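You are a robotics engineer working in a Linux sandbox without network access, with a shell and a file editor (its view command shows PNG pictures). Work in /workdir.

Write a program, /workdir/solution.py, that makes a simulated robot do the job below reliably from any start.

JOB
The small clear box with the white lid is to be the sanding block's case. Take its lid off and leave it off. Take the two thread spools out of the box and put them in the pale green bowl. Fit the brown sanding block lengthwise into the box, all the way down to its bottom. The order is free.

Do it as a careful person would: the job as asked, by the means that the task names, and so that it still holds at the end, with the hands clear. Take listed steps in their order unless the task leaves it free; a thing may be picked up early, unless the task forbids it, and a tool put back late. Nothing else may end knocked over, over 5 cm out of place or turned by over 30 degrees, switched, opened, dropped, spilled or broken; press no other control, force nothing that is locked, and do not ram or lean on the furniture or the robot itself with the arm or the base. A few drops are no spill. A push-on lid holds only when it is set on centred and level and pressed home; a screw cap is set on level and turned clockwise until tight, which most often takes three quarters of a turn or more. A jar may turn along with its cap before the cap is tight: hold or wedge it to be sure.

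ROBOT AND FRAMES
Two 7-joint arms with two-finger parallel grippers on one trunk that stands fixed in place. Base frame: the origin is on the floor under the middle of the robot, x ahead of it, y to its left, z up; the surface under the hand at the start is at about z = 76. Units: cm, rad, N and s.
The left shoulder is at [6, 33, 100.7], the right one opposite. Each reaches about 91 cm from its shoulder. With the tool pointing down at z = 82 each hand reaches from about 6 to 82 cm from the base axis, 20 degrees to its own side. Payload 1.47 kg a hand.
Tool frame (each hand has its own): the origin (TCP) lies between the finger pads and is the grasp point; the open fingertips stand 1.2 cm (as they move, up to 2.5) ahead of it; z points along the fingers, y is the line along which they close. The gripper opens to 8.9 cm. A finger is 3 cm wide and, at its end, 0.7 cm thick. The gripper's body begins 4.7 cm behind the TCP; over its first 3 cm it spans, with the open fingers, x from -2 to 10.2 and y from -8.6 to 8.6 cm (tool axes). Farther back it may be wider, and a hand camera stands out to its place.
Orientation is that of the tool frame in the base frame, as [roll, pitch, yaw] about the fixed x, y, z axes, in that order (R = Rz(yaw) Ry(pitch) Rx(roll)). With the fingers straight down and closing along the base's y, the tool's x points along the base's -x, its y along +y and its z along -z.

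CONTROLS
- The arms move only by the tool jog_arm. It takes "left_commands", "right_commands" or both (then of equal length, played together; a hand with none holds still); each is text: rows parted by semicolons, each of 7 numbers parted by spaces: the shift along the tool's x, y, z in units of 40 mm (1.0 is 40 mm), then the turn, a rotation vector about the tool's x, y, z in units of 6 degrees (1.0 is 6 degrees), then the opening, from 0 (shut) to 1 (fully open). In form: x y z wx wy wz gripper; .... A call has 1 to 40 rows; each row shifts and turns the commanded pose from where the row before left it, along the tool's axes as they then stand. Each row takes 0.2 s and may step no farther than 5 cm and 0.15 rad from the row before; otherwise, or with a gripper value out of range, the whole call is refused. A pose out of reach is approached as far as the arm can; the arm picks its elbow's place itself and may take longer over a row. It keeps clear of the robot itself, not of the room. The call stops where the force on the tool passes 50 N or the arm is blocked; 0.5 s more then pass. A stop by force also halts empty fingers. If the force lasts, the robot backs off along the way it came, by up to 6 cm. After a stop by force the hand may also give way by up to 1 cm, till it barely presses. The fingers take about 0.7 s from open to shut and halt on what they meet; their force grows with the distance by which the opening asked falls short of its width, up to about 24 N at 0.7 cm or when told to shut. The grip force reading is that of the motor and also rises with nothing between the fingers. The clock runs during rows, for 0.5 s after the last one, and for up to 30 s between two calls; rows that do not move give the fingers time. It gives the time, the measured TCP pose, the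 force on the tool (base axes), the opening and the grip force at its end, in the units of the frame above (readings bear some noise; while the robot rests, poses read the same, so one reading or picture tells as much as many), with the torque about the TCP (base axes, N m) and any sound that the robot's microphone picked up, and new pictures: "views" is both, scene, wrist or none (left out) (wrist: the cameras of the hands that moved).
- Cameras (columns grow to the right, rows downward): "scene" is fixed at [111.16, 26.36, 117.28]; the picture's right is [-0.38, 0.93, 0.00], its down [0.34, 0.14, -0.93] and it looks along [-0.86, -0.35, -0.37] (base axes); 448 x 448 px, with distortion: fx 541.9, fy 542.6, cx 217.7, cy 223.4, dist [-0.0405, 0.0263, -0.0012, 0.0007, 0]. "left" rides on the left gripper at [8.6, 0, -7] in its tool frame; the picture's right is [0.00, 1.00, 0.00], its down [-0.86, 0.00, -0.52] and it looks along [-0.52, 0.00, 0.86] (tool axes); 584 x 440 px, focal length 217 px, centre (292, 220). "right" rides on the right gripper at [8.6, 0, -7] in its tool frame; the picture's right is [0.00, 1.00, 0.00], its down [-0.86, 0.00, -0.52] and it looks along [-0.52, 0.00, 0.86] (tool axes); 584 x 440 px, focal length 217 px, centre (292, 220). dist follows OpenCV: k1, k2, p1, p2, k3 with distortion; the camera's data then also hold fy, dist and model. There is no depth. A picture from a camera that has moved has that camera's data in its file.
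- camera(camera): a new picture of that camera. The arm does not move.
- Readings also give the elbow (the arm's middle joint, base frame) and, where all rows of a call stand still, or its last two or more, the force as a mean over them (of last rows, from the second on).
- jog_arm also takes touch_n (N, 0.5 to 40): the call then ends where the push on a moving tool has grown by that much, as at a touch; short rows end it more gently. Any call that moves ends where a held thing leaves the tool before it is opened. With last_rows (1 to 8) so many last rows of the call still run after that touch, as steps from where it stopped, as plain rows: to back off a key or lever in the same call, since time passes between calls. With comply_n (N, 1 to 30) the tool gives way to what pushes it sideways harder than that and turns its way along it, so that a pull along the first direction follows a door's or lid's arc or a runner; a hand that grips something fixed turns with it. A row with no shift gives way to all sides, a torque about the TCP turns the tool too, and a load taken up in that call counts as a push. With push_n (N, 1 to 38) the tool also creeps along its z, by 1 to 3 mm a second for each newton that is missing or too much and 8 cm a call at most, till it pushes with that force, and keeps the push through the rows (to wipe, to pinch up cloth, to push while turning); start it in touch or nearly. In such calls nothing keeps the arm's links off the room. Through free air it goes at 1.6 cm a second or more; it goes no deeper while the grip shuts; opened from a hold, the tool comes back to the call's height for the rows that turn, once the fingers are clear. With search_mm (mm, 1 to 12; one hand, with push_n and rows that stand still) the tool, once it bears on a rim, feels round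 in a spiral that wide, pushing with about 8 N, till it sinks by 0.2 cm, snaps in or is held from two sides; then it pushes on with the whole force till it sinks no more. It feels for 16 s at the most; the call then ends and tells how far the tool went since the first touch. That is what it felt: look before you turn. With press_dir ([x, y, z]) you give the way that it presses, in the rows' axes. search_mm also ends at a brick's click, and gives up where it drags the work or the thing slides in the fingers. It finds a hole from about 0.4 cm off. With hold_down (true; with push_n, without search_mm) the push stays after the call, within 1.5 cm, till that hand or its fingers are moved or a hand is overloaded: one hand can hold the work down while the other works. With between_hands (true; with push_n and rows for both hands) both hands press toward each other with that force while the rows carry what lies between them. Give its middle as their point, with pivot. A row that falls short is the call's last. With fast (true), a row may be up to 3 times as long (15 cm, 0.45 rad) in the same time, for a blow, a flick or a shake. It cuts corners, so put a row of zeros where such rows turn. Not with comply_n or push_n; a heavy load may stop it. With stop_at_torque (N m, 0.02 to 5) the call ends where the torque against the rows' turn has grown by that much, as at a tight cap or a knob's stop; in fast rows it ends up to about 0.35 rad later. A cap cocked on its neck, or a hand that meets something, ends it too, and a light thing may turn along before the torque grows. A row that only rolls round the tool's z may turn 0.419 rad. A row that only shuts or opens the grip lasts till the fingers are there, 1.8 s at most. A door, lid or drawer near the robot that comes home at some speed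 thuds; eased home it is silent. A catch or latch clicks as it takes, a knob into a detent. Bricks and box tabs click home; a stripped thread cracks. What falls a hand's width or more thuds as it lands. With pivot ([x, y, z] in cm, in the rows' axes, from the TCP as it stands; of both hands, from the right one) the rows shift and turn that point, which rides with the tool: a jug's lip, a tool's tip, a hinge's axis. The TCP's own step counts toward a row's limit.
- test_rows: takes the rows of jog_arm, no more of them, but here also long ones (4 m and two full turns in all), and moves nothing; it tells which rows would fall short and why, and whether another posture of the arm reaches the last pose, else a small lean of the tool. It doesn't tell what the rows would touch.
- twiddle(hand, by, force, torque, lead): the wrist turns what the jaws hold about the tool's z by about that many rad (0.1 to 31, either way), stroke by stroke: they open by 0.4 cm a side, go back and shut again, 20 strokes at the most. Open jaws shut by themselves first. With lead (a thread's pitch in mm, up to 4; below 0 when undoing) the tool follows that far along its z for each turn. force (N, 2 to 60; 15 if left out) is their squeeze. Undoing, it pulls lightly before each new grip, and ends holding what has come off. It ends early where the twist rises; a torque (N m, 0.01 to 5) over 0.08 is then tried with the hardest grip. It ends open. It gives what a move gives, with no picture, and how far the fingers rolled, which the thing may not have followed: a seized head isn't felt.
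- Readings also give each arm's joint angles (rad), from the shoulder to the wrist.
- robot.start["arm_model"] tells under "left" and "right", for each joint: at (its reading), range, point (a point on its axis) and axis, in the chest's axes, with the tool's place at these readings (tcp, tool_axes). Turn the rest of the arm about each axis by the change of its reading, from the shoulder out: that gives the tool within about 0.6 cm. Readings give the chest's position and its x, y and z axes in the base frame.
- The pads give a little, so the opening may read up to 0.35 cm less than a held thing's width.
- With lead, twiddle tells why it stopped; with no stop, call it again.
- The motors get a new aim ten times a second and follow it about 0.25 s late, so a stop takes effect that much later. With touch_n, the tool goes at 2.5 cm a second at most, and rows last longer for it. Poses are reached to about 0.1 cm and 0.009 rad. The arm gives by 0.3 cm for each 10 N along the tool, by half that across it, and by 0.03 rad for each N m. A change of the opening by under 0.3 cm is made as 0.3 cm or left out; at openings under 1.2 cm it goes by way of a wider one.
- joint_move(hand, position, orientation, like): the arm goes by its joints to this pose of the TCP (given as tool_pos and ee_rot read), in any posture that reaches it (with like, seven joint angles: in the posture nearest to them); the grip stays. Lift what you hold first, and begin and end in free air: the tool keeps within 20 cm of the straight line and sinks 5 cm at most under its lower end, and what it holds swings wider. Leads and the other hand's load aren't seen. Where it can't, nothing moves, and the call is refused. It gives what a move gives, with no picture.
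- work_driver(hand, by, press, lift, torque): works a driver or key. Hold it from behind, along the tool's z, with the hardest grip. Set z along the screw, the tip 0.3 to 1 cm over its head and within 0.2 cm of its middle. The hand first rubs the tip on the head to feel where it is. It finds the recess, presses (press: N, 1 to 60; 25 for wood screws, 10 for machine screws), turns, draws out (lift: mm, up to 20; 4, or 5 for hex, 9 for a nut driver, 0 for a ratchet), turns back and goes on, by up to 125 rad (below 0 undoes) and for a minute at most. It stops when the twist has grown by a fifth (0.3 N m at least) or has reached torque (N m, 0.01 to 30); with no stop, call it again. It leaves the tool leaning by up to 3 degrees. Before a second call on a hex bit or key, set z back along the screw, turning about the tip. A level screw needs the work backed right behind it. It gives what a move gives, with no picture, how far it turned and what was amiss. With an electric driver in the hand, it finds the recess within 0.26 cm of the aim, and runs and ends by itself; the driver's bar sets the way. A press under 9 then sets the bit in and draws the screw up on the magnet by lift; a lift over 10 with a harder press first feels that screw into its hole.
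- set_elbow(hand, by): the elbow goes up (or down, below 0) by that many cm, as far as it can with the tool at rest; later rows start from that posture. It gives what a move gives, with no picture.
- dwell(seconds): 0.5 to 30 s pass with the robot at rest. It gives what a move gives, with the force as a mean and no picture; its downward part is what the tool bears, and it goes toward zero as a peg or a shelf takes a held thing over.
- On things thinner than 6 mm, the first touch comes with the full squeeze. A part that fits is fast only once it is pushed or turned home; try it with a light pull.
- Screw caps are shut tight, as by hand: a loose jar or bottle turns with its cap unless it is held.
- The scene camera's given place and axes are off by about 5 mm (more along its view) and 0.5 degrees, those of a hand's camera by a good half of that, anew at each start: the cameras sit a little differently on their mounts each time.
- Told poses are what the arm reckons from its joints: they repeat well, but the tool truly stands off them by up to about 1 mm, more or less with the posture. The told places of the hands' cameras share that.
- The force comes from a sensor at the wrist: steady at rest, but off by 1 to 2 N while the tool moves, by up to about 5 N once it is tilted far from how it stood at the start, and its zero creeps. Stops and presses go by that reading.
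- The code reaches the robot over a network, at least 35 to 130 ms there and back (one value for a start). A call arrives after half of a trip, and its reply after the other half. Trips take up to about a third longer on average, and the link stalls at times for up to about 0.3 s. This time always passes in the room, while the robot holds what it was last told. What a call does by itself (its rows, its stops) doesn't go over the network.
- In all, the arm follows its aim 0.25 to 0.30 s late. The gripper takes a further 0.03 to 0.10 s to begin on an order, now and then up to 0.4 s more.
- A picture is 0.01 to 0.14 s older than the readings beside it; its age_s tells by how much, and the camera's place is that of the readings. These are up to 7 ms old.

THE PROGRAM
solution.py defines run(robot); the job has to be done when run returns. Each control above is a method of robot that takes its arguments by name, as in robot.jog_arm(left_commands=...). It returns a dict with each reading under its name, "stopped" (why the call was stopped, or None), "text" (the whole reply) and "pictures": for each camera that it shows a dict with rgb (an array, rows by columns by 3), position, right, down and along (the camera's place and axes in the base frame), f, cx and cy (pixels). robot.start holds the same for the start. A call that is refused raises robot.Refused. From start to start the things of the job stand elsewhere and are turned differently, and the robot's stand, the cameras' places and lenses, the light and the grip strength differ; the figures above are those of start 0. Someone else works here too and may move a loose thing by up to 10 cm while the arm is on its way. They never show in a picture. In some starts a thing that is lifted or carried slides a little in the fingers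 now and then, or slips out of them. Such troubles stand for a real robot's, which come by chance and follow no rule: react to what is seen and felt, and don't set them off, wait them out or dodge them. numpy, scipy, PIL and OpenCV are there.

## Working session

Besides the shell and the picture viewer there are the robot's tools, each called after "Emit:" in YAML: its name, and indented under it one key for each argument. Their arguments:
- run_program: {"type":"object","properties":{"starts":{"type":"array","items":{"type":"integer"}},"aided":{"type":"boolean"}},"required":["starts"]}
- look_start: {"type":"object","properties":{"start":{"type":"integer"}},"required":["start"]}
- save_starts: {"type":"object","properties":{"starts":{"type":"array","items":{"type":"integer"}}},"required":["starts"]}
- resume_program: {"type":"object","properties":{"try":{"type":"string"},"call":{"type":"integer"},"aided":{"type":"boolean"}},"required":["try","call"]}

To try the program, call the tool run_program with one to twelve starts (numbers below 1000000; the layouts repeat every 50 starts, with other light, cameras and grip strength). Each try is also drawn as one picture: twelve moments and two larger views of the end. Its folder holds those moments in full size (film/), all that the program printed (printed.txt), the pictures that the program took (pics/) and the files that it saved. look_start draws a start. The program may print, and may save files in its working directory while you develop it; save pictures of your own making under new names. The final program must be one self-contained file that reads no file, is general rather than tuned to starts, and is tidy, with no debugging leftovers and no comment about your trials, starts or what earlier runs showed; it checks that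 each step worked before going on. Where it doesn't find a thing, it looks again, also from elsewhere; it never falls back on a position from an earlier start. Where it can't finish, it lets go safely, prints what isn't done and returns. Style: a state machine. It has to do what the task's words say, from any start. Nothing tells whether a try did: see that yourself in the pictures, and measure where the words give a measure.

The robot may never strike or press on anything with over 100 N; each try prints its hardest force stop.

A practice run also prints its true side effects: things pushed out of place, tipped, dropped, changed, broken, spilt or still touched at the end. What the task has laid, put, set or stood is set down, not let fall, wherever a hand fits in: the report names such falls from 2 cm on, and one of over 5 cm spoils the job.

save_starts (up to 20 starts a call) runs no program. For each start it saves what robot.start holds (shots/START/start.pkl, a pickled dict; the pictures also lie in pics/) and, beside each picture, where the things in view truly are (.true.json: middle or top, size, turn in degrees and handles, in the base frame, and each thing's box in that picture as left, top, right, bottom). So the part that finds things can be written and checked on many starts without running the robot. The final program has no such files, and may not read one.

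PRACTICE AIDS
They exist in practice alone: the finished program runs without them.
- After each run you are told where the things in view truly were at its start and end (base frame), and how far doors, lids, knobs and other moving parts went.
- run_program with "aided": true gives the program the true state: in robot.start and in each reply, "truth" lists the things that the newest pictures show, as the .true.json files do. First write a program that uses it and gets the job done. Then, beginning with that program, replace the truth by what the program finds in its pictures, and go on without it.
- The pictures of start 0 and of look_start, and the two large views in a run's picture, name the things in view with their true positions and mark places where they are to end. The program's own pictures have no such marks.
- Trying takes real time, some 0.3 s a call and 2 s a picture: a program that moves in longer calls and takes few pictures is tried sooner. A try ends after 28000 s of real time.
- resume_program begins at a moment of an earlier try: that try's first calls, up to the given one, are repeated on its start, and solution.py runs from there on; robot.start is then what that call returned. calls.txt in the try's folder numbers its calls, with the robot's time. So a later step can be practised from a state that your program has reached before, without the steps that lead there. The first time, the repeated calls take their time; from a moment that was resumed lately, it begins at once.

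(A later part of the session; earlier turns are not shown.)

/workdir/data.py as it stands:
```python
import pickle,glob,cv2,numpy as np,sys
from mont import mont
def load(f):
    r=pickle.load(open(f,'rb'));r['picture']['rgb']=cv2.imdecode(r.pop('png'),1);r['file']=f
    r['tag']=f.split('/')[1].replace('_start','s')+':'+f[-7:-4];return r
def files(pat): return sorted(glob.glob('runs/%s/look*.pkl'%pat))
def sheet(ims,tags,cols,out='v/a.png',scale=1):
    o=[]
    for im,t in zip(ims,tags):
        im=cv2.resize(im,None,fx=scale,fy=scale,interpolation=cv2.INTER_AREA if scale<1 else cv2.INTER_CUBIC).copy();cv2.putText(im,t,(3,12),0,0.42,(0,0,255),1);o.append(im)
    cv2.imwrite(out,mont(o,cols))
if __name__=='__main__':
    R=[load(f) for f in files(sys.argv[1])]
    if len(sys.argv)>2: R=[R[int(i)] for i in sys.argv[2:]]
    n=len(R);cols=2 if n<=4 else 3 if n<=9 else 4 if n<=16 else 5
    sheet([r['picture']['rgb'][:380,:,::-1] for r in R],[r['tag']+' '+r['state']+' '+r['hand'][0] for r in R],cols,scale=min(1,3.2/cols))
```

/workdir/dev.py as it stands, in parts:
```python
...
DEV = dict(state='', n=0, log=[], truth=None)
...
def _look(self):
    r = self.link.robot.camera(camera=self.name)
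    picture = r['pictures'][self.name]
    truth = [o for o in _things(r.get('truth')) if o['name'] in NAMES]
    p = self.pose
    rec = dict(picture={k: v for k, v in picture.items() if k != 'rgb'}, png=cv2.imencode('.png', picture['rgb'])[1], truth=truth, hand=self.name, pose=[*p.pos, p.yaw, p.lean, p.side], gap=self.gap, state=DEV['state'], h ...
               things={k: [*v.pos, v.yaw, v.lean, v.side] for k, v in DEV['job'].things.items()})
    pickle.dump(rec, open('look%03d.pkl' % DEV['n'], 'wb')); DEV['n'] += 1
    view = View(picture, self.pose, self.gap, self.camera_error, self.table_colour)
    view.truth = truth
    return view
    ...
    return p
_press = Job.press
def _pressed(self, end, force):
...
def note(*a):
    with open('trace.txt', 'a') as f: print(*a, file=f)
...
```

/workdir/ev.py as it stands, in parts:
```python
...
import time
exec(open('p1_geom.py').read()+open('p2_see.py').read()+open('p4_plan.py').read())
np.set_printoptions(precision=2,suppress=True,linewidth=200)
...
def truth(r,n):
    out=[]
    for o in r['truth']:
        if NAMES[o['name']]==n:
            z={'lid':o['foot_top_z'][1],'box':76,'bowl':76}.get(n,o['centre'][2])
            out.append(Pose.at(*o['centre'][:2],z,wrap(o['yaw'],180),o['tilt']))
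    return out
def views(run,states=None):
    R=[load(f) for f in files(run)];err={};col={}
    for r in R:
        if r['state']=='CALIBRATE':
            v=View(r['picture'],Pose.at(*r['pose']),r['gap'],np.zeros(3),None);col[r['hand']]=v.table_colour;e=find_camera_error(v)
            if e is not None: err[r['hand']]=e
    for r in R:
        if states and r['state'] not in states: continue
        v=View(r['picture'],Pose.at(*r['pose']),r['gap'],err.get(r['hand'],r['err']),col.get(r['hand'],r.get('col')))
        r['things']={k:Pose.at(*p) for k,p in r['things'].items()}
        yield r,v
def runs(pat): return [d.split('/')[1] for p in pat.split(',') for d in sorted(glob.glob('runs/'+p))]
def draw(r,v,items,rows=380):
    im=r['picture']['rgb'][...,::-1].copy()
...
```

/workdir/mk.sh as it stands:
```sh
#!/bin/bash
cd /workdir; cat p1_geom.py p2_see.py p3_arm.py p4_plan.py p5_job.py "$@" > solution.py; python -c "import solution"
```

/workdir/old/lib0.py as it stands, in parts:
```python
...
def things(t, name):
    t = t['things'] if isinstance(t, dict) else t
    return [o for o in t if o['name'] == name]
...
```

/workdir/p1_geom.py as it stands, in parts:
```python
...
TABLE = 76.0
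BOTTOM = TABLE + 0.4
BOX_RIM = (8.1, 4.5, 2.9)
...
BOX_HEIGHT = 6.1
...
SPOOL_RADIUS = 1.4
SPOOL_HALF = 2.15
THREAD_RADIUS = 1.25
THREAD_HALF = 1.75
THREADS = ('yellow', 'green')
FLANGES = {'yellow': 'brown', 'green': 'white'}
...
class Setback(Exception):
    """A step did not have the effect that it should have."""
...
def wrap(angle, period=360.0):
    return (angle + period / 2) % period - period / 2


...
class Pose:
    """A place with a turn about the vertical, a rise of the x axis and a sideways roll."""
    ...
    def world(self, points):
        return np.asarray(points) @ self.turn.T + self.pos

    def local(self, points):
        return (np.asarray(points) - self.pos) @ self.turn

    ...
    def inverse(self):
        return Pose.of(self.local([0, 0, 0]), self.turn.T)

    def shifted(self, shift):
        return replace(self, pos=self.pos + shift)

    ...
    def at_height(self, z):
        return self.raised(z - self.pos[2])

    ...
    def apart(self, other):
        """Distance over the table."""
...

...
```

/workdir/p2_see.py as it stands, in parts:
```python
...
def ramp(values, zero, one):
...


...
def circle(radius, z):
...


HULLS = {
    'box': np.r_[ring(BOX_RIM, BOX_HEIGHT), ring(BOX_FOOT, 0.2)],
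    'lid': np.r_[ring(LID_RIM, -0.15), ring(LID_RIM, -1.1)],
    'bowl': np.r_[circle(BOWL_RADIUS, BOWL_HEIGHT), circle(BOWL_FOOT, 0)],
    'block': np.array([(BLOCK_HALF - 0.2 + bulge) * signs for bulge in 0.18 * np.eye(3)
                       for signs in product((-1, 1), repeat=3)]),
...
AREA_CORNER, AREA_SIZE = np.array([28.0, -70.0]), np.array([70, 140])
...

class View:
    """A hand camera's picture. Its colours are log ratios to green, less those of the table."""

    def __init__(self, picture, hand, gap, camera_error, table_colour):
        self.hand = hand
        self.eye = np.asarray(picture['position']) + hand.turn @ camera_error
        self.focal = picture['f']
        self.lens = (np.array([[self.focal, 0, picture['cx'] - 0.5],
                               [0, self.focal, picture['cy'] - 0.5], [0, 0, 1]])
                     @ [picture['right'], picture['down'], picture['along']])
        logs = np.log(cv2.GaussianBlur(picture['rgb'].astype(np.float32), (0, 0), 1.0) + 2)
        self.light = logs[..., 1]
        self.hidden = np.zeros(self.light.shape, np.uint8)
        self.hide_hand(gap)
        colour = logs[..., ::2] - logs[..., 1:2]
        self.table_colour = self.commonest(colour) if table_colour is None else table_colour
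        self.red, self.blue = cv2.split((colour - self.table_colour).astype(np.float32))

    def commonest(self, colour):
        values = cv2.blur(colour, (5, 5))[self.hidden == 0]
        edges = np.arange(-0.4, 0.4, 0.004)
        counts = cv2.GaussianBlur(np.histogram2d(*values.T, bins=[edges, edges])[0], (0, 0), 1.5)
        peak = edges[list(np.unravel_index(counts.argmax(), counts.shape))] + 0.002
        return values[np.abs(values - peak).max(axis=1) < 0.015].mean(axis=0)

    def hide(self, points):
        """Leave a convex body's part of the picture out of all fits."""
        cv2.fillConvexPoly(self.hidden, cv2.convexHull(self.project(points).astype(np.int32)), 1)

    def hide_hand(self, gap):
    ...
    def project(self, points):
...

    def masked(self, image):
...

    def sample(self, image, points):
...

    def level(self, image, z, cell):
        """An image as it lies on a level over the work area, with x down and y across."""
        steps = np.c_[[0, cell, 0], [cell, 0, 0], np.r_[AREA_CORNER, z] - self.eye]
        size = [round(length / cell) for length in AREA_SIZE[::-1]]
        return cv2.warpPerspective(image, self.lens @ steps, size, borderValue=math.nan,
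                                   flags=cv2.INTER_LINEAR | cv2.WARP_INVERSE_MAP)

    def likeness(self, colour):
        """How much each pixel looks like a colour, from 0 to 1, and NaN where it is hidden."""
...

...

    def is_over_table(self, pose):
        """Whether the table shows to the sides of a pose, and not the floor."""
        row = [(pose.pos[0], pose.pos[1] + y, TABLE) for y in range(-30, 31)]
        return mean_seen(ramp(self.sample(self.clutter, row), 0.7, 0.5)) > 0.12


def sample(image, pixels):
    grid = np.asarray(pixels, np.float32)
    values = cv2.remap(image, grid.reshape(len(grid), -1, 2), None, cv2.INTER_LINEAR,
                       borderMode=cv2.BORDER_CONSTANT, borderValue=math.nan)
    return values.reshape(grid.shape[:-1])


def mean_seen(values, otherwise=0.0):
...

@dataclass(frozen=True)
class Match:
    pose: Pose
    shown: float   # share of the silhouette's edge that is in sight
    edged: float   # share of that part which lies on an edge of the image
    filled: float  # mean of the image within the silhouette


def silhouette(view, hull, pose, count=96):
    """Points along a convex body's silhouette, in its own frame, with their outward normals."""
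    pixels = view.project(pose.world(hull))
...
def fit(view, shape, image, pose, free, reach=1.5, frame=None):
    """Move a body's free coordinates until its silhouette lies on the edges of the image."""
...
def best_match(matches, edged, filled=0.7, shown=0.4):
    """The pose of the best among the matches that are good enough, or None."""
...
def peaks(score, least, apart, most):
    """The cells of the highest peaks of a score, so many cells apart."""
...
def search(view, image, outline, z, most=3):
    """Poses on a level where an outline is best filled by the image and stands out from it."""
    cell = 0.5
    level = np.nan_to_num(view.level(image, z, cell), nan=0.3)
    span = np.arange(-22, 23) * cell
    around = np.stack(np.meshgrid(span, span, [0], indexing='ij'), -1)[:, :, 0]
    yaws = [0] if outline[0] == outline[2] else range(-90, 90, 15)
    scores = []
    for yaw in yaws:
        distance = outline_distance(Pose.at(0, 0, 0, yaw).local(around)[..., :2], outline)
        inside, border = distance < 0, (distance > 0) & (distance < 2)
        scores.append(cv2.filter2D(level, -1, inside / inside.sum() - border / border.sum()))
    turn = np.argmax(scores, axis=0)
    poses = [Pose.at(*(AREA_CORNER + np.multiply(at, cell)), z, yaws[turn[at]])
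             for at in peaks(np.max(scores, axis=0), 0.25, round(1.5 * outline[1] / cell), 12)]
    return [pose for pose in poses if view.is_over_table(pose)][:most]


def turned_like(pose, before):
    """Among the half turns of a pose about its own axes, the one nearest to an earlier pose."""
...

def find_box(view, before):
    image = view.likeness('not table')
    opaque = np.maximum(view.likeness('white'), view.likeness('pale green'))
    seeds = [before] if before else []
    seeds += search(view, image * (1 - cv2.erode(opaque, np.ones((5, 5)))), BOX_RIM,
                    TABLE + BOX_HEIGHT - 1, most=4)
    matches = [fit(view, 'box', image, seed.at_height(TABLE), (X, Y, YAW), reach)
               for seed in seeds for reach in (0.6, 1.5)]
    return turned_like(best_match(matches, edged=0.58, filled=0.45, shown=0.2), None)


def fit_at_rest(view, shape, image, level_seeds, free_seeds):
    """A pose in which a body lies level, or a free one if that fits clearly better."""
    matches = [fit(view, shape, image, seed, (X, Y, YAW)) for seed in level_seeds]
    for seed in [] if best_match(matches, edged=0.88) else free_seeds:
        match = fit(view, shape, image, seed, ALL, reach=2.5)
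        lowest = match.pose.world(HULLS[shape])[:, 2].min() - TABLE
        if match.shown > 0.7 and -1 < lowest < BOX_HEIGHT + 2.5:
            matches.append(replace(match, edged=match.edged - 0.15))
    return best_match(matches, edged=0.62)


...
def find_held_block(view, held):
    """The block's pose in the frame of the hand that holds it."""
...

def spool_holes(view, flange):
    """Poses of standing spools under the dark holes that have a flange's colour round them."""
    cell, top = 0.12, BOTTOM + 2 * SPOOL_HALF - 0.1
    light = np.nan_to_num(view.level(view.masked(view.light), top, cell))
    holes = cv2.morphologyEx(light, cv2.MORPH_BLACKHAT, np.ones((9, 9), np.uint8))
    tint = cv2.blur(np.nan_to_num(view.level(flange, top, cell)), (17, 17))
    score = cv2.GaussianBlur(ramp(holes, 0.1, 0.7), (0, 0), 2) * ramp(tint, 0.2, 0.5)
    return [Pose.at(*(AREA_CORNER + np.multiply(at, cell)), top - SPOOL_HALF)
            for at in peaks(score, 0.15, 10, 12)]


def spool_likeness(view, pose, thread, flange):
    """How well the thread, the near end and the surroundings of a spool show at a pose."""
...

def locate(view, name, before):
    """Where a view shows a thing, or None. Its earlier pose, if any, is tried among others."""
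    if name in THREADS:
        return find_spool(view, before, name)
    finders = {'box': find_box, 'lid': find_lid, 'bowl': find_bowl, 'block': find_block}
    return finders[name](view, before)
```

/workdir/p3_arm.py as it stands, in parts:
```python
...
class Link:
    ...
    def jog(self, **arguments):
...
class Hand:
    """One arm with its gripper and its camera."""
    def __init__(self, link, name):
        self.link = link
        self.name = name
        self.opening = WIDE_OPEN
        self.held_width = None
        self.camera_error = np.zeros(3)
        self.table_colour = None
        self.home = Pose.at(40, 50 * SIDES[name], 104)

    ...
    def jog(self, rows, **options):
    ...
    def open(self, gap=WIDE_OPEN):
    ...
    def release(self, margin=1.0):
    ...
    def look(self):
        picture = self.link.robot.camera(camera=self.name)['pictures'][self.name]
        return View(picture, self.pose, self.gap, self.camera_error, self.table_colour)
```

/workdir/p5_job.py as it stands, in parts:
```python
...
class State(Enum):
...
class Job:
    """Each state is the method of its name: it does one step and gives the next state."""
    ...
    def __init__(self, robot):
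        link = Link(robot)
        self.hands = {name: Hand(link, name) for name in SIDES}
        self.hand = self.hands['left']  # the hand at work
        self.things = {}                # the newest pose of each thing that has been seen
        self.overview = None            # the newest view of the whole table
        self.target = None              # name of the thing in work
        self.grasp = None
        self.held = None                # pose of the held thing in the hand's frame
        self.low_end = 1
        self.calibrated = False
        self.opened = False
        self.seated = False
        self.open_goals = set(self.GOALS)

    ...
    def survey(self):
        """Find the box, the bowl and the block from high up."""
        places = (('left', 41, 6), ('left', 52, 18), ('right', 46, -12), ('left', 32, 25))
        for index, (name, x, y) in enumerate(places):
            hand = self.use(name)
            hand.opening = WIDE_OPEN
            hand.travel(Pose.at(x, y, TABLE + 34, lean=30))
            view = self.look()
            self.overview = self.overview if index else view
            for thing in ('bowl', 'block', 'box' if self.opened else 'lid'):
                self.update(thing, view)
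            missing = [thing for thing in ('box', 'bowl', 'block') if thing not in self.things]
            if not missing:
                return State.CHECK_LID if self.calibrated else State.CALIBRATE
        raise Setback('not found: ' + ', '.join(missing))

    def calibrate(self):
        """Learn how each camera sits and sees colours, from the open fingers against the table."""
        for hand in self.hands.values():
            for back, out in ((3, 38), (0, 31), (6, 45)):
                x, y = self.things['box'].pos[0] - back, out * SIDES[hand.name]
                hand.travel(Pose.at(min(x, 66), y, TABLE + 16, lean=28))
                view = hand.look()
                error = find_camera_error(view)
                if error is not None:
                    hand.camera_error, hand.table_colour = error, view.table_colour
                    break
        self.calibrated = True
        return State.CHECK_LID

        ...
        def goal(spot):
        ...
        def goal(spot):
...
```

```bash
cd /workdir && cat > c10.py <<'E'
from ev import *
def get(run,n):
    return [(r,v) for r,v in views(run) if int(r['tag'][-3:])==n][0]
if __name__=='__main__':
  ims=[];tags=[]
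  for run,n,c in(('018_start15',8,'yellow'),('018_start17',8,'yellow'),('018_start12',11,'yellow'),('018_start22',14,'green')):
    r,v=get(run,n);th,fl=v.likeness(c),v.likeness(FLANGES[c])
    t=truth(r,'spool')[0 if c=='yellow' else -1]
    for p in spool_holes(v,fl):
        if p.apart(t)<1:
            end=np.concatenate([circle(q,SPOOL_HALF) for q in (0.8,1.05)]);sh=v.sample(v.light,p.world(end))
            print(r['tag'],p.pos-t.pos,round(spool_likeness(v,p,th,fl),2),mean_seen(np.abs(sh-np.roll(sh,2))),mean_seen(v.sample(fl,p.world(end))))
    u=v.project(t.pos+[0,0,1.5]).astype(int);ims.append(cv2.resize(draw(r,v,[],440)[u[1]-60:u[1]+60,u[0]-60:u[0]+60],(300,300)));tags.append(r['tag'])
  for run,n in(('018_start12',22),('018_start15',29),('018_start22',24),('018_start26',22)):
    r,v=get(run,n);t=truth(r,'block')[0];h=v.hand.inverse()*t;way=1 if h.pos[0]>0 else -1
    h=find_held_block(v,v.hand.inverse()*Pose(t.pos,t.yaw,-way*t.lean));v.hide((v.hand*h).world(HULLS['block']*1.08))
    im=v.likeness('not table');m=fit(v,'box',im,truth(r,'box')[0],(X,Y,YAW),.6);print(m.shown,m.edged,m.filled)
    a=cv2.cvtColor((np.nan_to_num(im,nan=.3)*255).astype(np.uint8),8);r['picture']['rgb']=a
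    ims.append(draw(r,v,[('box',m.pose,(0,0,255))])[:300,142:442]);tags.append(r['tag'])
  sheet(ims,tags,4)
E
python c10.py
```

```text
018s12:011 [-0.1   0.1  -0.05] 0.46 0.09293618053197861 0.9881901144981384
018s22:014 [ 0.14  0.1  -0.05] 0.15 0.14625751972198486 1.0
0.3229166666666667 0.4822433456297844 0.9999279379844666
0.3645833333333333 0.9237265954415003 0.37329840660095215
0.14583333333333334 0.616426661131776 0.8994001150131226
0.21875 0.3413393052797469 1.0
```

View /workdir/v/a.png

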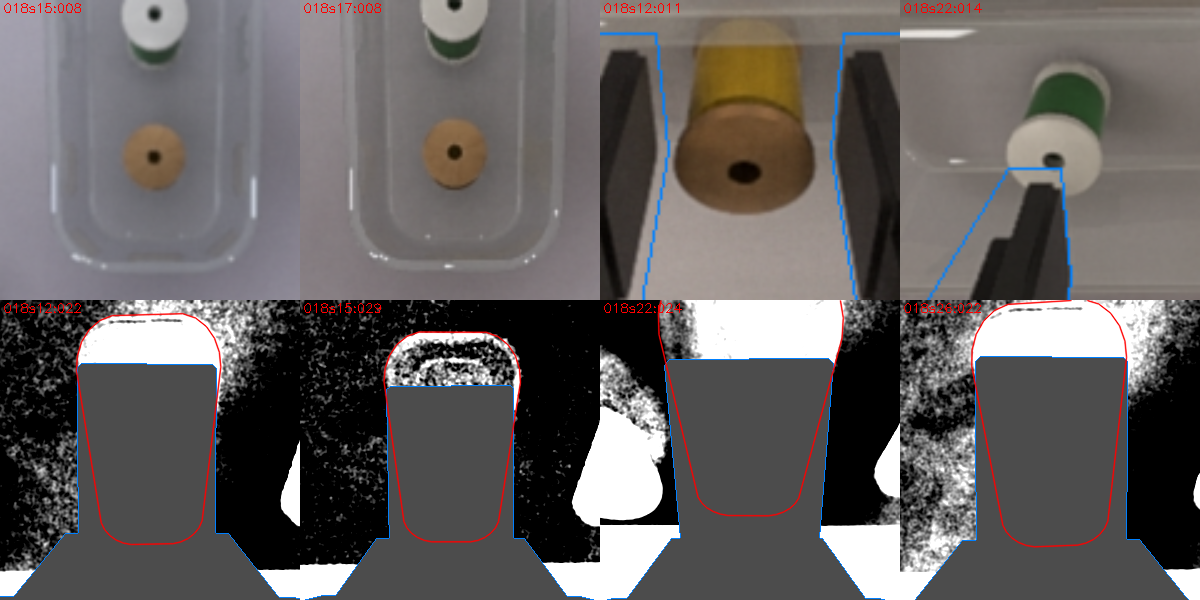

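```bash
cd /workdir && python - <<'E'
s=open('p2_see.py').read()
a=s.index("def find_box(");b=s.index("def fit_at_rest")
s=s[:a]+'''def fit_box(view, seed):
    """The clear box shows as a faint tint against the table right round it."""
    table = ((np.abs(view.blue) < 0.035) & (view.hidden == 0)).astype(np.float32)
    view.paint(table, seed.world(HULLS['box'] * [1.1, 1.15, 1]), 0)
    around = [cv2.GaussianBlur(image, (0, 0), 16) for image in (table * view.blue, table)]
    image = view.masked(ramp(view.blue - around[0] / (around[1] + 0.01), -0.006, -0.024))
    return [fit(view, 'box', image, seed, (X, Y, YAW), reach) for reach in (0.6, 1.5)]


def find_box(view, before):
    opaque = np.maximum(view.likeness('white'), view.likeness('pale green'))
    clear = view.likeness('not table') * (1 - cv2.erode(opaque, np.ones((5, 5))))
    seeds = [before] if before else []
    seeds += search(view, clear, BOX_RIM, TABLE + BOX_HEIGHT - 1, most=4)
    matches = [match for seed in seeds for match in fit_box(view, seed.at_height(TABLE))]
    return turned_like(best_match(matches, edged=0.6, filled=0.35, shown=0.2), None)


'''+s[b:]
s=s.replace('''    def hide(self, points):
        """Leave a convex body's part of the picture out of all fits."""
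        cv2.fillConvexPoly(self.hidden, cv2.convexHull(self.project(points).astype(np.int32)), 1)
''','''    def paint(self, image, points, value):
        cv2.fillConvexPoly(image, cv2.convexHull(self.project(points).astype(np.int32)), value)

    def hide(self, points):
        """Leave a convex body's part of the picture out of all fits."""
        self.paint(self.hidden, points, 1)
''')
a=s.index("def spool_holes(");b=s.index("def locate")
s=s[:a]+'''def standing_spools(view, colour):
    """Scores and poses of spools that stand under dark holes with a flange's colour round them."""
    thread, flange = view.likeness(colour), view.likeness(FLANGES[colour])
    light = view.masked(view.light)
    cell, top = 0.12, BOTTOM + 2 * SPOOL_HALF - 0.1
    holes = cv2.morphologyEx(np.nan_to_num(view.level(light, top, cell), nan=9),
                             cv2.MORPH_BLACKHAT, np.ones((9, 9), np.uint8))
    tint = np.nan_to_num(view.level(flange, top, cell))
    tint = cv2.blur(tint, (17, 17)) - 0.7 * cv2.blur(tint, (45, 45))
    for at in peaks(cv2.GaussianBlur(ramp(holes, 0.1, 0.7), (0, 0), 2) * ramp(tint, 0.1, 0.45),
                    least=0.12, apart=10, most=16):
        pose = Pose.at(*(AREA_CORNER + np.multiply(at, cell)), top - SPOOL_HALF)
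        end = pose.world(np.r_[circle(0.7, SPOOL_HALF), circle(0.95, SPOOL_HALF)])
        shade = view.sample(light, end)
        hole = view.sample(view.light, pose.world(circle(0.1, SPOOL_HALF)))
        end_score = (mean_seen(view.sample(flange, end))
                     * mean_seen(ramp(np.abs(shade - np.roll(shade, 2)), 0.2, 0.1))
                     * ramp(mean_seen(shade) - mean_seen(hole, 9), 0.25, 0.5))
        toward = (view.eye - pose.pos)[:2] / np.linalg.norm(view.eye - pose.pos)
        body = np.concatenate([circle(THREAD_RADIUS, z) for z in (-1.2, -0.4, 0.4, 1.2)])
        body = body[body[:, :2] @ toward > 0.3]
        weight = np.clip(np.linalg.norm(toward) - 0.25, 0, 0.35)
        thread_score = mean_seen(view.sample(thread, pose.world(body))) if len(body) else 0.0
        yield (1 - weight) * end_score + weight * thread_score, pose


def lying_spools(view, colour):
    """Scores and poses of spools that lie where their thread shows."""
    thread = view.likeness(colour)
    seeds = search(view, thread, (THREAD_HALF, THREAD_RADIUS, 0), BOTTOM + SPOOL_RADIUS - 0.2)
    for seed, turn in product(seeds, (0, 45, 90, 135)):
        match = fit(view, 'thread', thread, Pose(seed.pos, seed.yaw + turn, 90), (X, Y, YAW), 0.8)
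        yield 0.9 * match.filled * (0.5 + 0.5 * match.edged * match.shown), match.pose


def find_spool(view, before, colour):
    """A spool that stands, with no lean, or lies along its yaw."""
    found = [(score, pose) for kind in (standing_spools, lying_spools)
             for score, pose in kind(view, colour) if score > 0.45 and view.is_over_table(pose)]
    if not found:
        return None
    spool, yaw = max(found, key=lambda item: item[0])[1], before.yaw if before else 0.0
    return replace(spool, yaw=yaw + wrap(spool.yaw - yaw, 180)) if spool.lean else spool


'''+s[b:]
open('p2_see.py','w').write(s)
E
cat > c11.py <<'E'
from ev import *
# margins of the spool and box finders
A={};bad=[]
def add(k,x,r): A.setdefault(k,[]).append((round(float(x),2),r['tag']))
for run in runs(sys.argv[1]):
    for r,v in views(run,('CHECK_LID','CHECK_SPOOLS','PICK_SPOOL','FIT_BLOCK')):
        if int(r['tag'][-3:])<8: continue
        if r['state']=='FIT_BLOCK':
            t=truth(r,'block')[0];h=v.hand.inverse()*t;way=1 if h.pos[0]>0 else -1
            h=find_held_block(v,v.hand.inverse()*Pose(t.pos,t.yaw,-way*t.lean))
            if h is None: continue
            v.hide((v.hand*h).world(HULLS['block']*1.08))
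        if r['state'] in('FIT_BLOCK','CHECK_LID'):
            t=truth(r,'box')[0];m=fit_box(v,t.shifted([.3,.3,0]))[0];k=r['state']+(' hover' if m.shown<.5 else '')
            add('box edged '+k,m.edged,r);add('box filled',m.filled,r)
            for d in((3.5,0,0),(-3.5,0,0),(0,3,0),(0,-19,0),(0,10,0)):
                for m in fit_box(v,t.shifted(d)):
                    if m.pose.apart(t)>1.2 and m.shown>.2 and m.filled>.35: add('box false '+k,-m.edged,r)
        if r['state']=='FIT_BLOCK': continue
        T=truth(r,'spool');C=[(s,p,c) for c in THREADS for k in(standing_spools,lying_spools) for s,p in k(v,c) if v.is_over_table(p)]
        add('false',-max([s for s,p,c in C if all(p.apart(t)>3.5 for t in T)]+[0]),r)
        for t in T:
            u=v.project(t.pos+[0,0,2]).astype(int);up=abs(wrap(t.lean,180))<30
            if not(120<u[0]<464 and 30<u[1]<380) or v.hidden[u[1],u[0]]: continue
            a=max([s for s,p,c in C if p.apart(t)<.7 and (p.lean==0)==up]+[0]);b=max([s for s,p,c in C if p.apart(t)<2.3 and (p.lean==0)!=up]+[0])
            add('%s %s'%('up' if up else 'lying',r['state']),a,r);add('margin %s'%up,a-b,r)
for k,a in sorted(A.items()): a.sort();print(k,len(a),'med',a[len(a)//2][0],' '.join('%s@%s'%x for x in a[:6]))
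E
python -W ignore c11.py '016*,017*,018*'
```

```text
box edged CHECK_LID 66 med 0.94 0.86@017s8:008 0.87@016s37:008 0.87@018s19:008 0.87@018s23:008 0.87@018s26:008 0.88@016s1:027
box edged FIT_BLOCK 33 med 0.86 0.75@017s6:020 0.77@018s16:022 0.79@016s4:025 0.79@017s8:018 0.81@016s1:024 0.81@017s10:018
box edged FIT_BLOCK hover 37 med 0.92 0.69@018s19:022 0.74@018s12:022 0.77@018s12:024 0.83@018s16:023 0.85@018s22:024 0.86@017s8:019
box false CHECK_LID 548 med -0.32 -0.69@017s5:021 -0.69@017s5:021 -0.68@016s3:027 -0.68@016s7:026 -0.68@016s7:026 -0.67@016s31:028
box false FIT_BLOCK 254 med -0.37 -0.71@018s26:021 -0.68@018s25:037 -0.68@018s26:023 -0.67@018s14:021 -0.66@018s15:030 -0.65@018s12:021
box false FIT_BLOCK hover 164 med -0.26 -0.79@018s22:023 -0.79@018s22:025 -0.79@018s22:025 -0.78@018s22:023 -0.59@018s19:022 -0.57@016s1:025
box filled 136 med 0.85 0.44@018s15:031 0.46@018s23:024 0.47@018s15:029 0.5@018s23:022 0.61@018s15:030 0.62@018s15:028
false 317 med -0.12 -0.51@016s31:008 -0.51@018s14:008 -0.48@017s11:013 -0.48@018s17:022 -0.45@018s25:022 -0.44@016s9:009
margin True 400 med 0.98 -0.2@016s9:017 0.0@016s31:018 0.0@016s9:012 0.0@016s9:012 0.42@016s13:011 0.42@018s19:011
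up CHECK_LID 78 med 0.98 0.88@018s22:028 0.89@017s8:021 0.9@018s23:026 0.91@018s22:028 0.93@016s13:024 0.93@017s10:021
up CHECK_SPOOLS 165 med 1.0 0.72@017s6:012 0.75@017s6:015 0.86@016s37:009 0.91@016s31:015 0.92@017s8:012 0.93@018s22:009
up PICK_SPOOL 157 med 0.95 0.0@016s31:018 0.0@016s9:012 0.0@016s9:012 0.0@016s9:017 0.54@016s3:017 0.55@016s1:017
```

```bash
cd /workdir && sed -i 's/edged=0.6, filled=0.35, shown=0.2/edged=0.68, filled=0.25, shown=0.2/' p2_see.py && cat > c12.py <<'E'
from c10 import *
ims=[];tags=[]
for a in sys.argv[1:]:
    run,n=a.split(':');r,v=get(run.replace('s','_start'),int(n))
    C=sorted([(s,i,p,c) for c in THREADS for k in(standing_spools,lying_spools) for i,(s,p) in enumerate(k(v,c)) if v.is_over_table(p) and s>.19],key=lambda x:-x[0])
    im=draw(r,v,[('spool',p,(0,0,255) if p.lean==0 else (255,0,255)) for s,i,p,c in C[:5]])
    for s,i,p,c in C[:5]: cv2.putText(im,'%s%.2f'%(c[0],s),tuple(int(x) for x in v.project(p.pos)+[18,12*(p.lean>0)]),0,.4,(255,0,0))
    ims.append(im);tags.append(a)
sheet(ims,tags,3 if len(ims)>4 else 2,scale=.9)
E
python c12.py 016s31:008 018s14:008 017s11:013 016s31:018 016s9:012 016s9:017
```

```text
(no output)
```

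View /workdir/v/a.png

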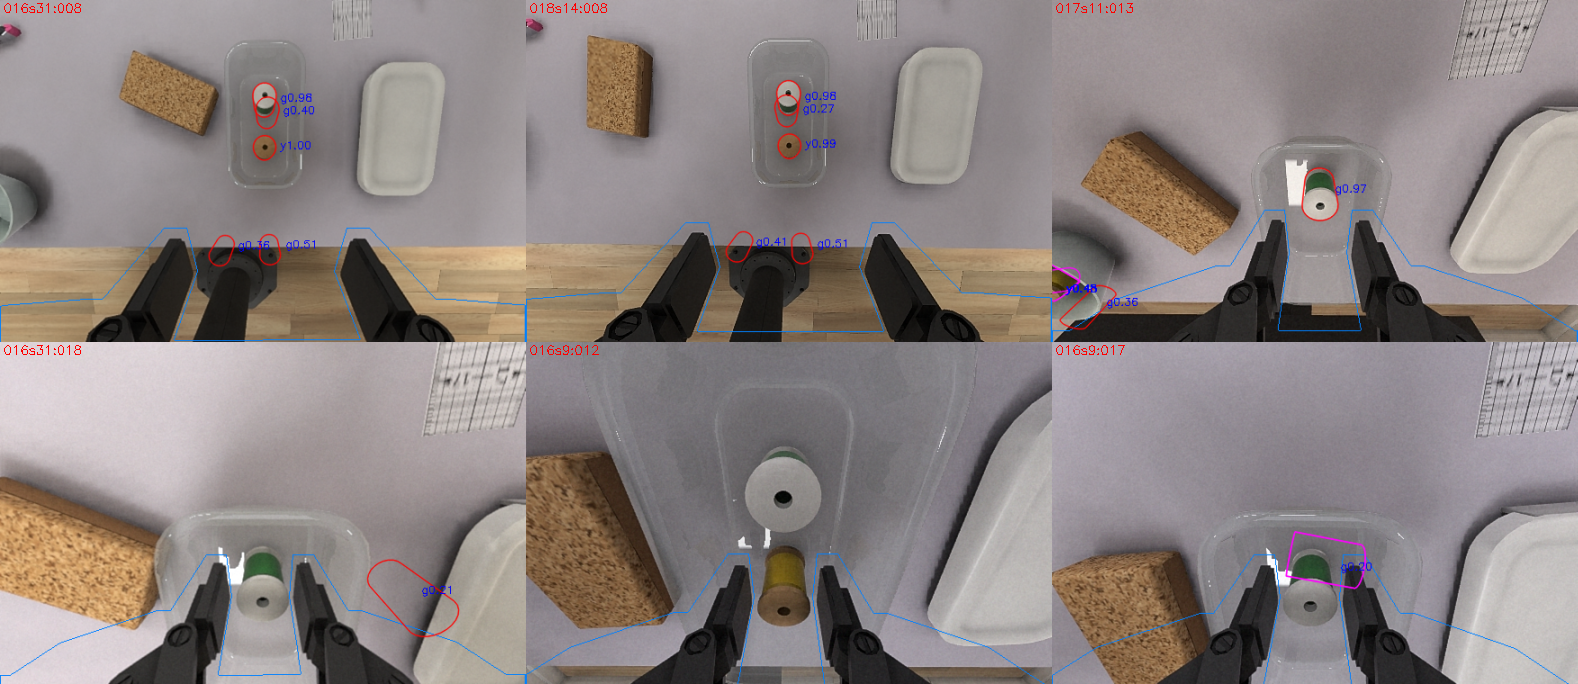

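```bash
cd /workdir && python - <<'E'
s=open('p2_see.py').read()
s=s.replace('''class View:
''','''@dataclass(frozen=True)
class Sight:
    """What has been learnt about a camera and the table that it sees."""
    camera_error: np.ndarray
    table_colour: np.ndarray
    table_edge: float


class View:
''')
s=s.replace("def __init__(self, picture, hand, gap, camera_error, table_colour):\n        self.hand = hand\n        self.eye = np.asarray(picture['position']) + hand.turn @ camera_error",
"def __init__(self, picture, hand, gap, sight):\n        self.hand = hand\n        self.eye = np.asarray(picture['position']) + (hand.turn @ sight.camera_error if sight else 0)")
s=s.replace("self.commonest(colour) if table_colour is None else table_colour","sight.table_colour if sight else self.commonest(colour)")
s=s.replace('''astype(np.float32))

    def commonest''','''astype(np.float32))
        self.table_edge = AREA_CORNER[0]
        self.table_edge = sight.table_edge if sight else self.nearest_bare()

    def nearest_bare(self):
        """The x at which the bare table begins."""
        clutter = self.level(self.clutter, TABLE, 1.0)
        bare = (clutter < 1).sum(axis=1) > 0.5 * np.isfinite(clutter).sum(axis=1) + 2
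        return AREA_CORNER[0] + np.argmax(bare)

    def commonest''')
s=s.replace('''        return cv2.warpPerspective(image, self.lens @ steps, size, borderValue=math.nan,
                                   flags=cv2.INTER_LINEAR | cv2.WARP_INVERSE_MAP)
''','''        level = cv2.warpPerspective(image, self.lens @ steps, size, borderValue=math.nan,
                                    flags=cv2.INTER_LINEAR | cv2.WARP_INVERSE_MAP)
        level[:round((self.table_edge - AREA_CORNER[0]) / cell)] = np.nan
        return level
''').replace("on a level over the work area,","on a level over the table,")
a=s.index("\n    def is_over_table");b=s.index("\n\ndef sample(image")
s=s[:a]+s[b:]
s=s.replace('''    poses = [Pose.at(*(AREA_CORNER + np.multiply(at, cell)), z, yaws[turn[at]])
             for at in peaks(np.max(scores, axis=0), 0.25, round(1.5 * outline[1] / cell), 12)]
    return [pose for pose in poses if view.is_over_table(pose)][:most]
''','''    return [Pose.at(*(AREA_CORNER + np.multiply(at, cell)), z, yaws[turn[at]])
            for at in peaks(np.max(scores, axis=0), 0.25, round(1.5 * outline[1] / cell), most)]
''')
s=s.replace("if score > 0.45 and view.is_over_table(pose)]","if score > 0.5]")
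s=s.replace("""                     * ramp(mean_seen(shade) - mean_seen(hole, 9), 0.25, 0.5))""","""                     * ramp(mean_seen(shade) - mean_seen(hole, 9), 0.25, 0.5)
                     * ramp(mean_seen(shade) - usual, -1.25, -0.95))""").replace("    light = view.masked(view.light)\n","    light = view.masked(view.light)\n    usual = np.nanmedian(light)\n")
open('p2_see.py','w').write(s)
a=open('p3_arm.py').read()
a=a.replace("        self.camera_error = np.zeros(3)\n        self.table_colour = None\n","        self.sight = None\n").replace("self.camera_error, self.table_colour)","self.sight)")
open('p3_arm.py','w').write(a)
j=open('p5_job.py').read()
j=j.replace('''                if error is not None:
                    hand.camera_error, hand.table_colour = error, view.table_colour
                    break
        self.calibrated = True
''','''                if error is not None:
                    break
            hand.sight = Sight(np.zeros(3) if error is None else error, view.table_colour,
                               self.overview.table_edge)
''').replace("        self.calibrated = False\n","").replace("return State.CHECK_LID if self.calibrated else State.CALIBRATE","calibrated = all(hand.sight for hand in self.hands.values())\n                return State.CHECK_LID if calibrated else State.CALIBRATE")
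open('p5_job.py','w').write(j)
d=open('dev.py').read()
d=d.replace("self.camera_error, self.table_colour)","self.sight)").replace("err=self.camera_error.copy(), col=self.table_colour, ","")
d=d.replace("_press = Job.press","""_cam = find_camera_error
def find_camera_error(view):
    e = _cam(view); note('  cam', e, view.table_colour, DEV['job'].overview.table_edge)
    if e is None: print('cam None')
    return e
_press = Job.press""")
open('dev.py','w').write(d)
e=open('ev.py').read()
a=e.index("def views");b=e.index("def runs")
e=e[:a]+'''def views(run,states=None):
    R=[load(f) for f in files(run)];S={}
    mk=lambda r,s:View(r['picture'],Pose.at(*r['pose']),r['gap'],s)
    edge=mk(R[0],None).table_edge
    for r in R:
        if r['state']=='CALIBRATE':
            v=mk(r,None);e=find_camera_error(v)
            if e is not None: S[r['hand']]=Sight(e,v.table_colour,edge)
    for r in R:
        if states and r['state'] not in states: continue
        r['things']={k:Pose.at(*p) for k,p in r['things'].items()};r['sight']=S.get(r['hand'])
        yield r,mk(r,r['sight'])
'''+e[b:]
open('ev.py','w').write(e)
E
sed -i 's/ if v.is_over_table(p)\]/]/; s/v.is_over_table(p) and //' c11.py c12.py; python -W ignore c11.py '016*,017*,018*' | grep -v ^box; python - <<'E'
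from ev import *
o=[]
for run in runs('016*,017*,018*'):
    r=load(files(run)[0]);v=View(r['picture'],Pose.at(*r['pose']),r['gap'],None);o.append(float(v.table_edge-truth(r,'box')[0].pos[0]))
print(o)
E
cat > dev_drop.py <<'E'

# forced drops, to practise the recoveries
import random, zlib
_go = Hand.go
_run2 = run
def run(robot):
    DEV['rng'] = random.Random(zlib.crc32(robot.start['pictures']['scene']['rgb'].tobytes()))
    DEV['drops'] = dict(DROPS)
    _run2(robot)
def _dropping(self, goal, step=3.5, touch=None):
    st, job = DEV['state'], DEV['job']
    if st in DEV['drops'] and self.held_width is not None and self.pose.apart(goal) > 4:
        if st == 'FIT_BLOCK' and abs(job.things['box'].local(goal.pos)[1]) > 3: return _go(self, goal, step, touch)
        t = DEV['rng'].uniform(*DEV['drops'].pop(st))
        p = self.pose
        _go(self, Pose(p.pos + t*(goal.pos-p.pos), p.yaw + t*(goal.yaw-p.yaw), p.lean + t*(goal.lean-p.lean) + (DEV['rng'].uniform(15, 35) if st == 'PUT_SPOOL' else 0)), step)
        print('forced drop', st, round(t, 2))
        self.release(1.2); self.jog([[0]*6]*3); self.open(0.0)
        raise Setback('dropped')
    return _go(self, goal, step, touch)
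Hand.go = _dropping
DROPS = dict(PARK_LID=(0.0, 0.55), PUT_SPOOL=(0, 1), FIT_BLOCK=(0, 1))
E
./mk.sh dev.py dev_drop.py
```

```text
false 317 med -0.11 -0.48@017s11:013 -0.48@018s15:018 -0.45@016s13:016 -0.45@017s6:013 -0.41@017s0:013 -0.34@016s1:010
margin True 400 med 0.98 0.42@016s13:011 0.42@018s19:011 0.43@016s9:012 0.44@016s3:011 0.44@016s7:011 0.45@018s16:011
up CHECK_LID 78 med 0.98 0.88@018s22:028 0.89@017s8:021 0.9@018s23:026 0.91@018s22:028 0.93@016s13:024 0.93@017s10:021
up CHECK_SPOOLS 165 med 1.0 0.72@017s6:012 0.75@017s6:015 0.86@016s37:009 0.91@016s31:015 0.92@017s8:012 0.93@018s22:009
up PICK_SPOOL 157 med 0.95 0.54@016s3:017 0.55@016s1:017 0.67@018s23:011 0.72@018s26:011 0.74@018s16:016 0.76@018s22:011
[-17.0, -17.0, -16.0, -16.0, -17.0, -17.0, -16.0, -17.0, -17.0, -17.0, -17.0, -17.0, -17.0, -17.0, -16.0, -17.0, -16.0, -17.0, -17.0, -17.0, -17.0, -16.0, -17.0, -17.0, -17.0, -17.0, -17.0, -17.0]
```

```bash
cd /workdir && ls && cat mk.sh && wc -l p*.py dev*.py && cat p1_geom.py
```

```text
c1.py
c10.py
c11.py
c12.py
c2.py
c3.py
c4.py
c5.py
c6.py
c7.py
c8.py
c9.py
clut.py
data.py
dev.py
dev_drop.py
dev_truth.py
ev.py
lay.py
lst.py
mk.sh
mont.py
old
p1_geom.py
p2_see.py
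p2_stub.py
p3_arm.py
p4_plan.py
p5_job.py
pics
pm.py
runs
shots
solution.py
start0
tplan.py
v
#!/bin/bash
cd /workdir; cat p1_geom.py p2_see.py p3_arm.py p4_plan.py p5_job.py "$@" > solution.py; python -c "import solution"
  160 p1_geom.py
  397 p2_see.py
    5 p2_stub.py
  123 p3_arm.py
  222 p4_plan.py
  479 p5_job.py
    9 pm.py
   73 dev.py
   22 dev_drop.py
   24 dev_truth.py
 1514 total
"""Make the clear box the sanding block's case.

A state machine pulls the lid off the box and lays it aside, puts the two thread spools
in the bowl and fits the block into the box. Things are found by fitting their outlines
to the pictures of the hand cameras. Lengths are in cm, angles in degrees, forces in N.
"""
import math
from dataclasses import dataclass, replace
from enum import Enum, auto
from functools import cached_property, lru_cache
from itertools import product

import cv2
import numpy as np
from scipy.spatial.transform import Rotation

# The things. An outline is a rounded rectangle: half length, half width, corner radius.
TABLE = 76.0
BOTTOM = TABLE + 0.4
BOX_RIM = (8.1, 4.5, 2.9)
BOX_MOUTH = (6.95, 3.75, 2.3)
BOX_FOOT = (6.2, 3.4, 2.2)
BOX_HEIGHT = 6.1
LID_RIM = (8.4, 4.9, 3.1)
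LID_ON_BOX = TABLE + 6.8
LID_ON_TABLE = TABLE + 2.7
BOWL_RADIUS = 5.9
BOWL_FOOT = 3.3
BOWL_HEIGHT = 5.1
BLOCK_HALF = np.array([5.5, 3.1, 1.5])
SPOOL_RADIUS = 1.4
SPOOL_HALF = 2.15
THREAD_RADIUS = 1.25
THREAD_HALF = 1.75
THREADS = ('yellow', 'green')
FLANGES = {'yellow': 'brown', 'green': 'white'}

# The robot. A hand's frame has x toward its camera and z from the fingers to the wrist.
SIDES = {'left': 1, 'right': -1}
TOOL_AXES = np.diag([1.0, -1.0, -1.0])
WIDE_OPEN = 8.88
FINGER_HALF = 1.5
TRAVEL_HEIGHT = TABLE + 13.0


class Setback(Exception):
    """A step did not have the effect that it should have."""


# ---------------------------------------------------------------------------- geometry

def wrap(angle, period=360.0):
    return (angle + period / 2) % period - period / 2


@dataclass(frozen=True, eq=False)
class Pose:
    """A place with a turn about the vertical, a rise of the x axis and a sideways roll."""
    pos: np.ndarray
    yaw: float = 0.0
    lean: float = 0.0
    side: float = 0.0

    @staticmethod
    def at(x, y, z, yaw=0.0, lean=0.0, side=0.0):
        return Pose(np.array([x, y, z], float), yaw, lean, side)

    @staticmethod
    def of(pos, turn):
        yaw = math.degrees(math.atan2(-turn[0, 1], turn[1, 1]))
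        tilt = Pose.at(0, 0, 0, -yaw).turn @ turn
        lean, side = np.degrees(np.arctan2([-tilt[0, 2], tilt[2, 1]], [tilt[0, 0], tilt[1, 1]]))
        return Pose(np.array(pos, float), yaw, lean, side)

    @cached_property
    def turn(self):
        (cy, sy), (cs, ss), (cl, sl) = [(math.cos(a), math.sin(a)) for a in
                                        map(math.radians, (self.yaw, self.side, self.lean))]
        return (np.array([[cy, -sy, 0], [sy, cy, 0], [0, 0, 1]])
                @ np.array([[cl, 0, -sl], [-ss * sl, cs, -ss * cl], [cs * sl, ss, cs * cl]]))

    def world(self, points):
        return np.asarray(points) @ self.turn.T + self.pos

    def local(self, points):
        return (np.asarray(points) - self.pos) @ self.turn

    def __mul__(self, other):
        return Pose.of(self.world(other.pos), self.turn @ other.turn)

    def inverse(self):
        return Pose.of(self.local([0, 0, 0]), self.turn.T)

    def shifted(self, shift):
        return replace(self, pos=self.pos + shift)

    def raised(self, height):
        return self.shifted([0, 0, height])

    def at_height(self, z):
        return self.raised(z - self.pos[2])

    def levelled(self, z):
        return Pose(self.pos, self.yaw).at_height(z)

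    @property
    def tilt(self):
        return math.degrees(math.acos(np.clip(self.turn[2, 2], -1, 1)))

    def apart(self, other):
        """Distance over the table."""
        return math.hypot(*(self.pos - other.pos)[:2])

    def is_near(self, other, distance=1.0, angle=9.0):
        between = Rotation.from_matrix(self.turn.T @ other.turn).magnitude()
        return np.linalg.norm(self.pos - other.pos) < distance and math.degrees(between) < angle


def outline_distance(xy, outline):
    """Distance of points from an outline, negative inside it."""
    length, width, radius = outline
    q = np.abs(xy) - [length - radius, width - radius]
    return np.linalg.norm(np.maximum(q, 0), axis=-1) + np.minimum(q.max(axis=-1), 0) - radius


def fingertip(gap):
    """How far the fingertips stand ahead of the grasp point."""
    return float(np.interp(gap, [0, 1.3, 2.7, 4.5, 6.2, 7.1, 8.0, WIDE_OPEN],
                           [2.45, 2.53, 2.51, 2.35, 2.06, 1.87, 1.58, 1.21]))


@lru_cache(maxsize=None)
def hand_points(gap):
    """Points on the fingers, the palm and the camera of a hand, in the hand's frame."""
    heights = np.arange(0, 8.1, 0.5)
    thickness = np.interp(heights, [0, 1.8, 3.8, 6, 8], [0.7, 1.3, 1.5, 3.3, 4.2])
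    fingers = [(x, sign * (gap / 2 + part * t), h - fingertip(gap))
               for h, t in zip(heights, thickness)
               for x, sign, part in product((-FINGER_HALF, 0, FINGER_HALF), (-1, 1), (0, 0.5, 1))]
    palm = [*product((-2, 2), range(-4, 5, 2), [4.7]),
            *product((-4, 4), range(-6, 7, 2), (8, 11)),
            *product([-6], (-2, 0, 2), (11, 14, 17))]
    camera = [*product((7, 10.2), (-1.5, 1.5), [5.5])]
    return np.array(fingers + palm + camera)


def spare_reach(name, pose):
    """How much farther the arm could stretch at this pose of its hand."""
    offset = pose.pos - [6.0, 33.0 * SIDES[name], 100.7]
    if abs(wrap(pose.yaw - math.degrees(math.atan2(offset[1], offset[0])))) > 135:
        return -math.inf
    wrist = offset @ pose.turn + [0, 0, 24.7]
    return 63.5 - math.hypot(math.hypot(wrist[0], wrist[1]) - 7.6, wrist[2])


def heading(name, pose):
    """Direction from an arm's shoulder to a pose."""
    return math.degrees(math.atan2(pose.pos[1] - 33.0 * SIDES[name], pose.pos[0] - 6.0))
```

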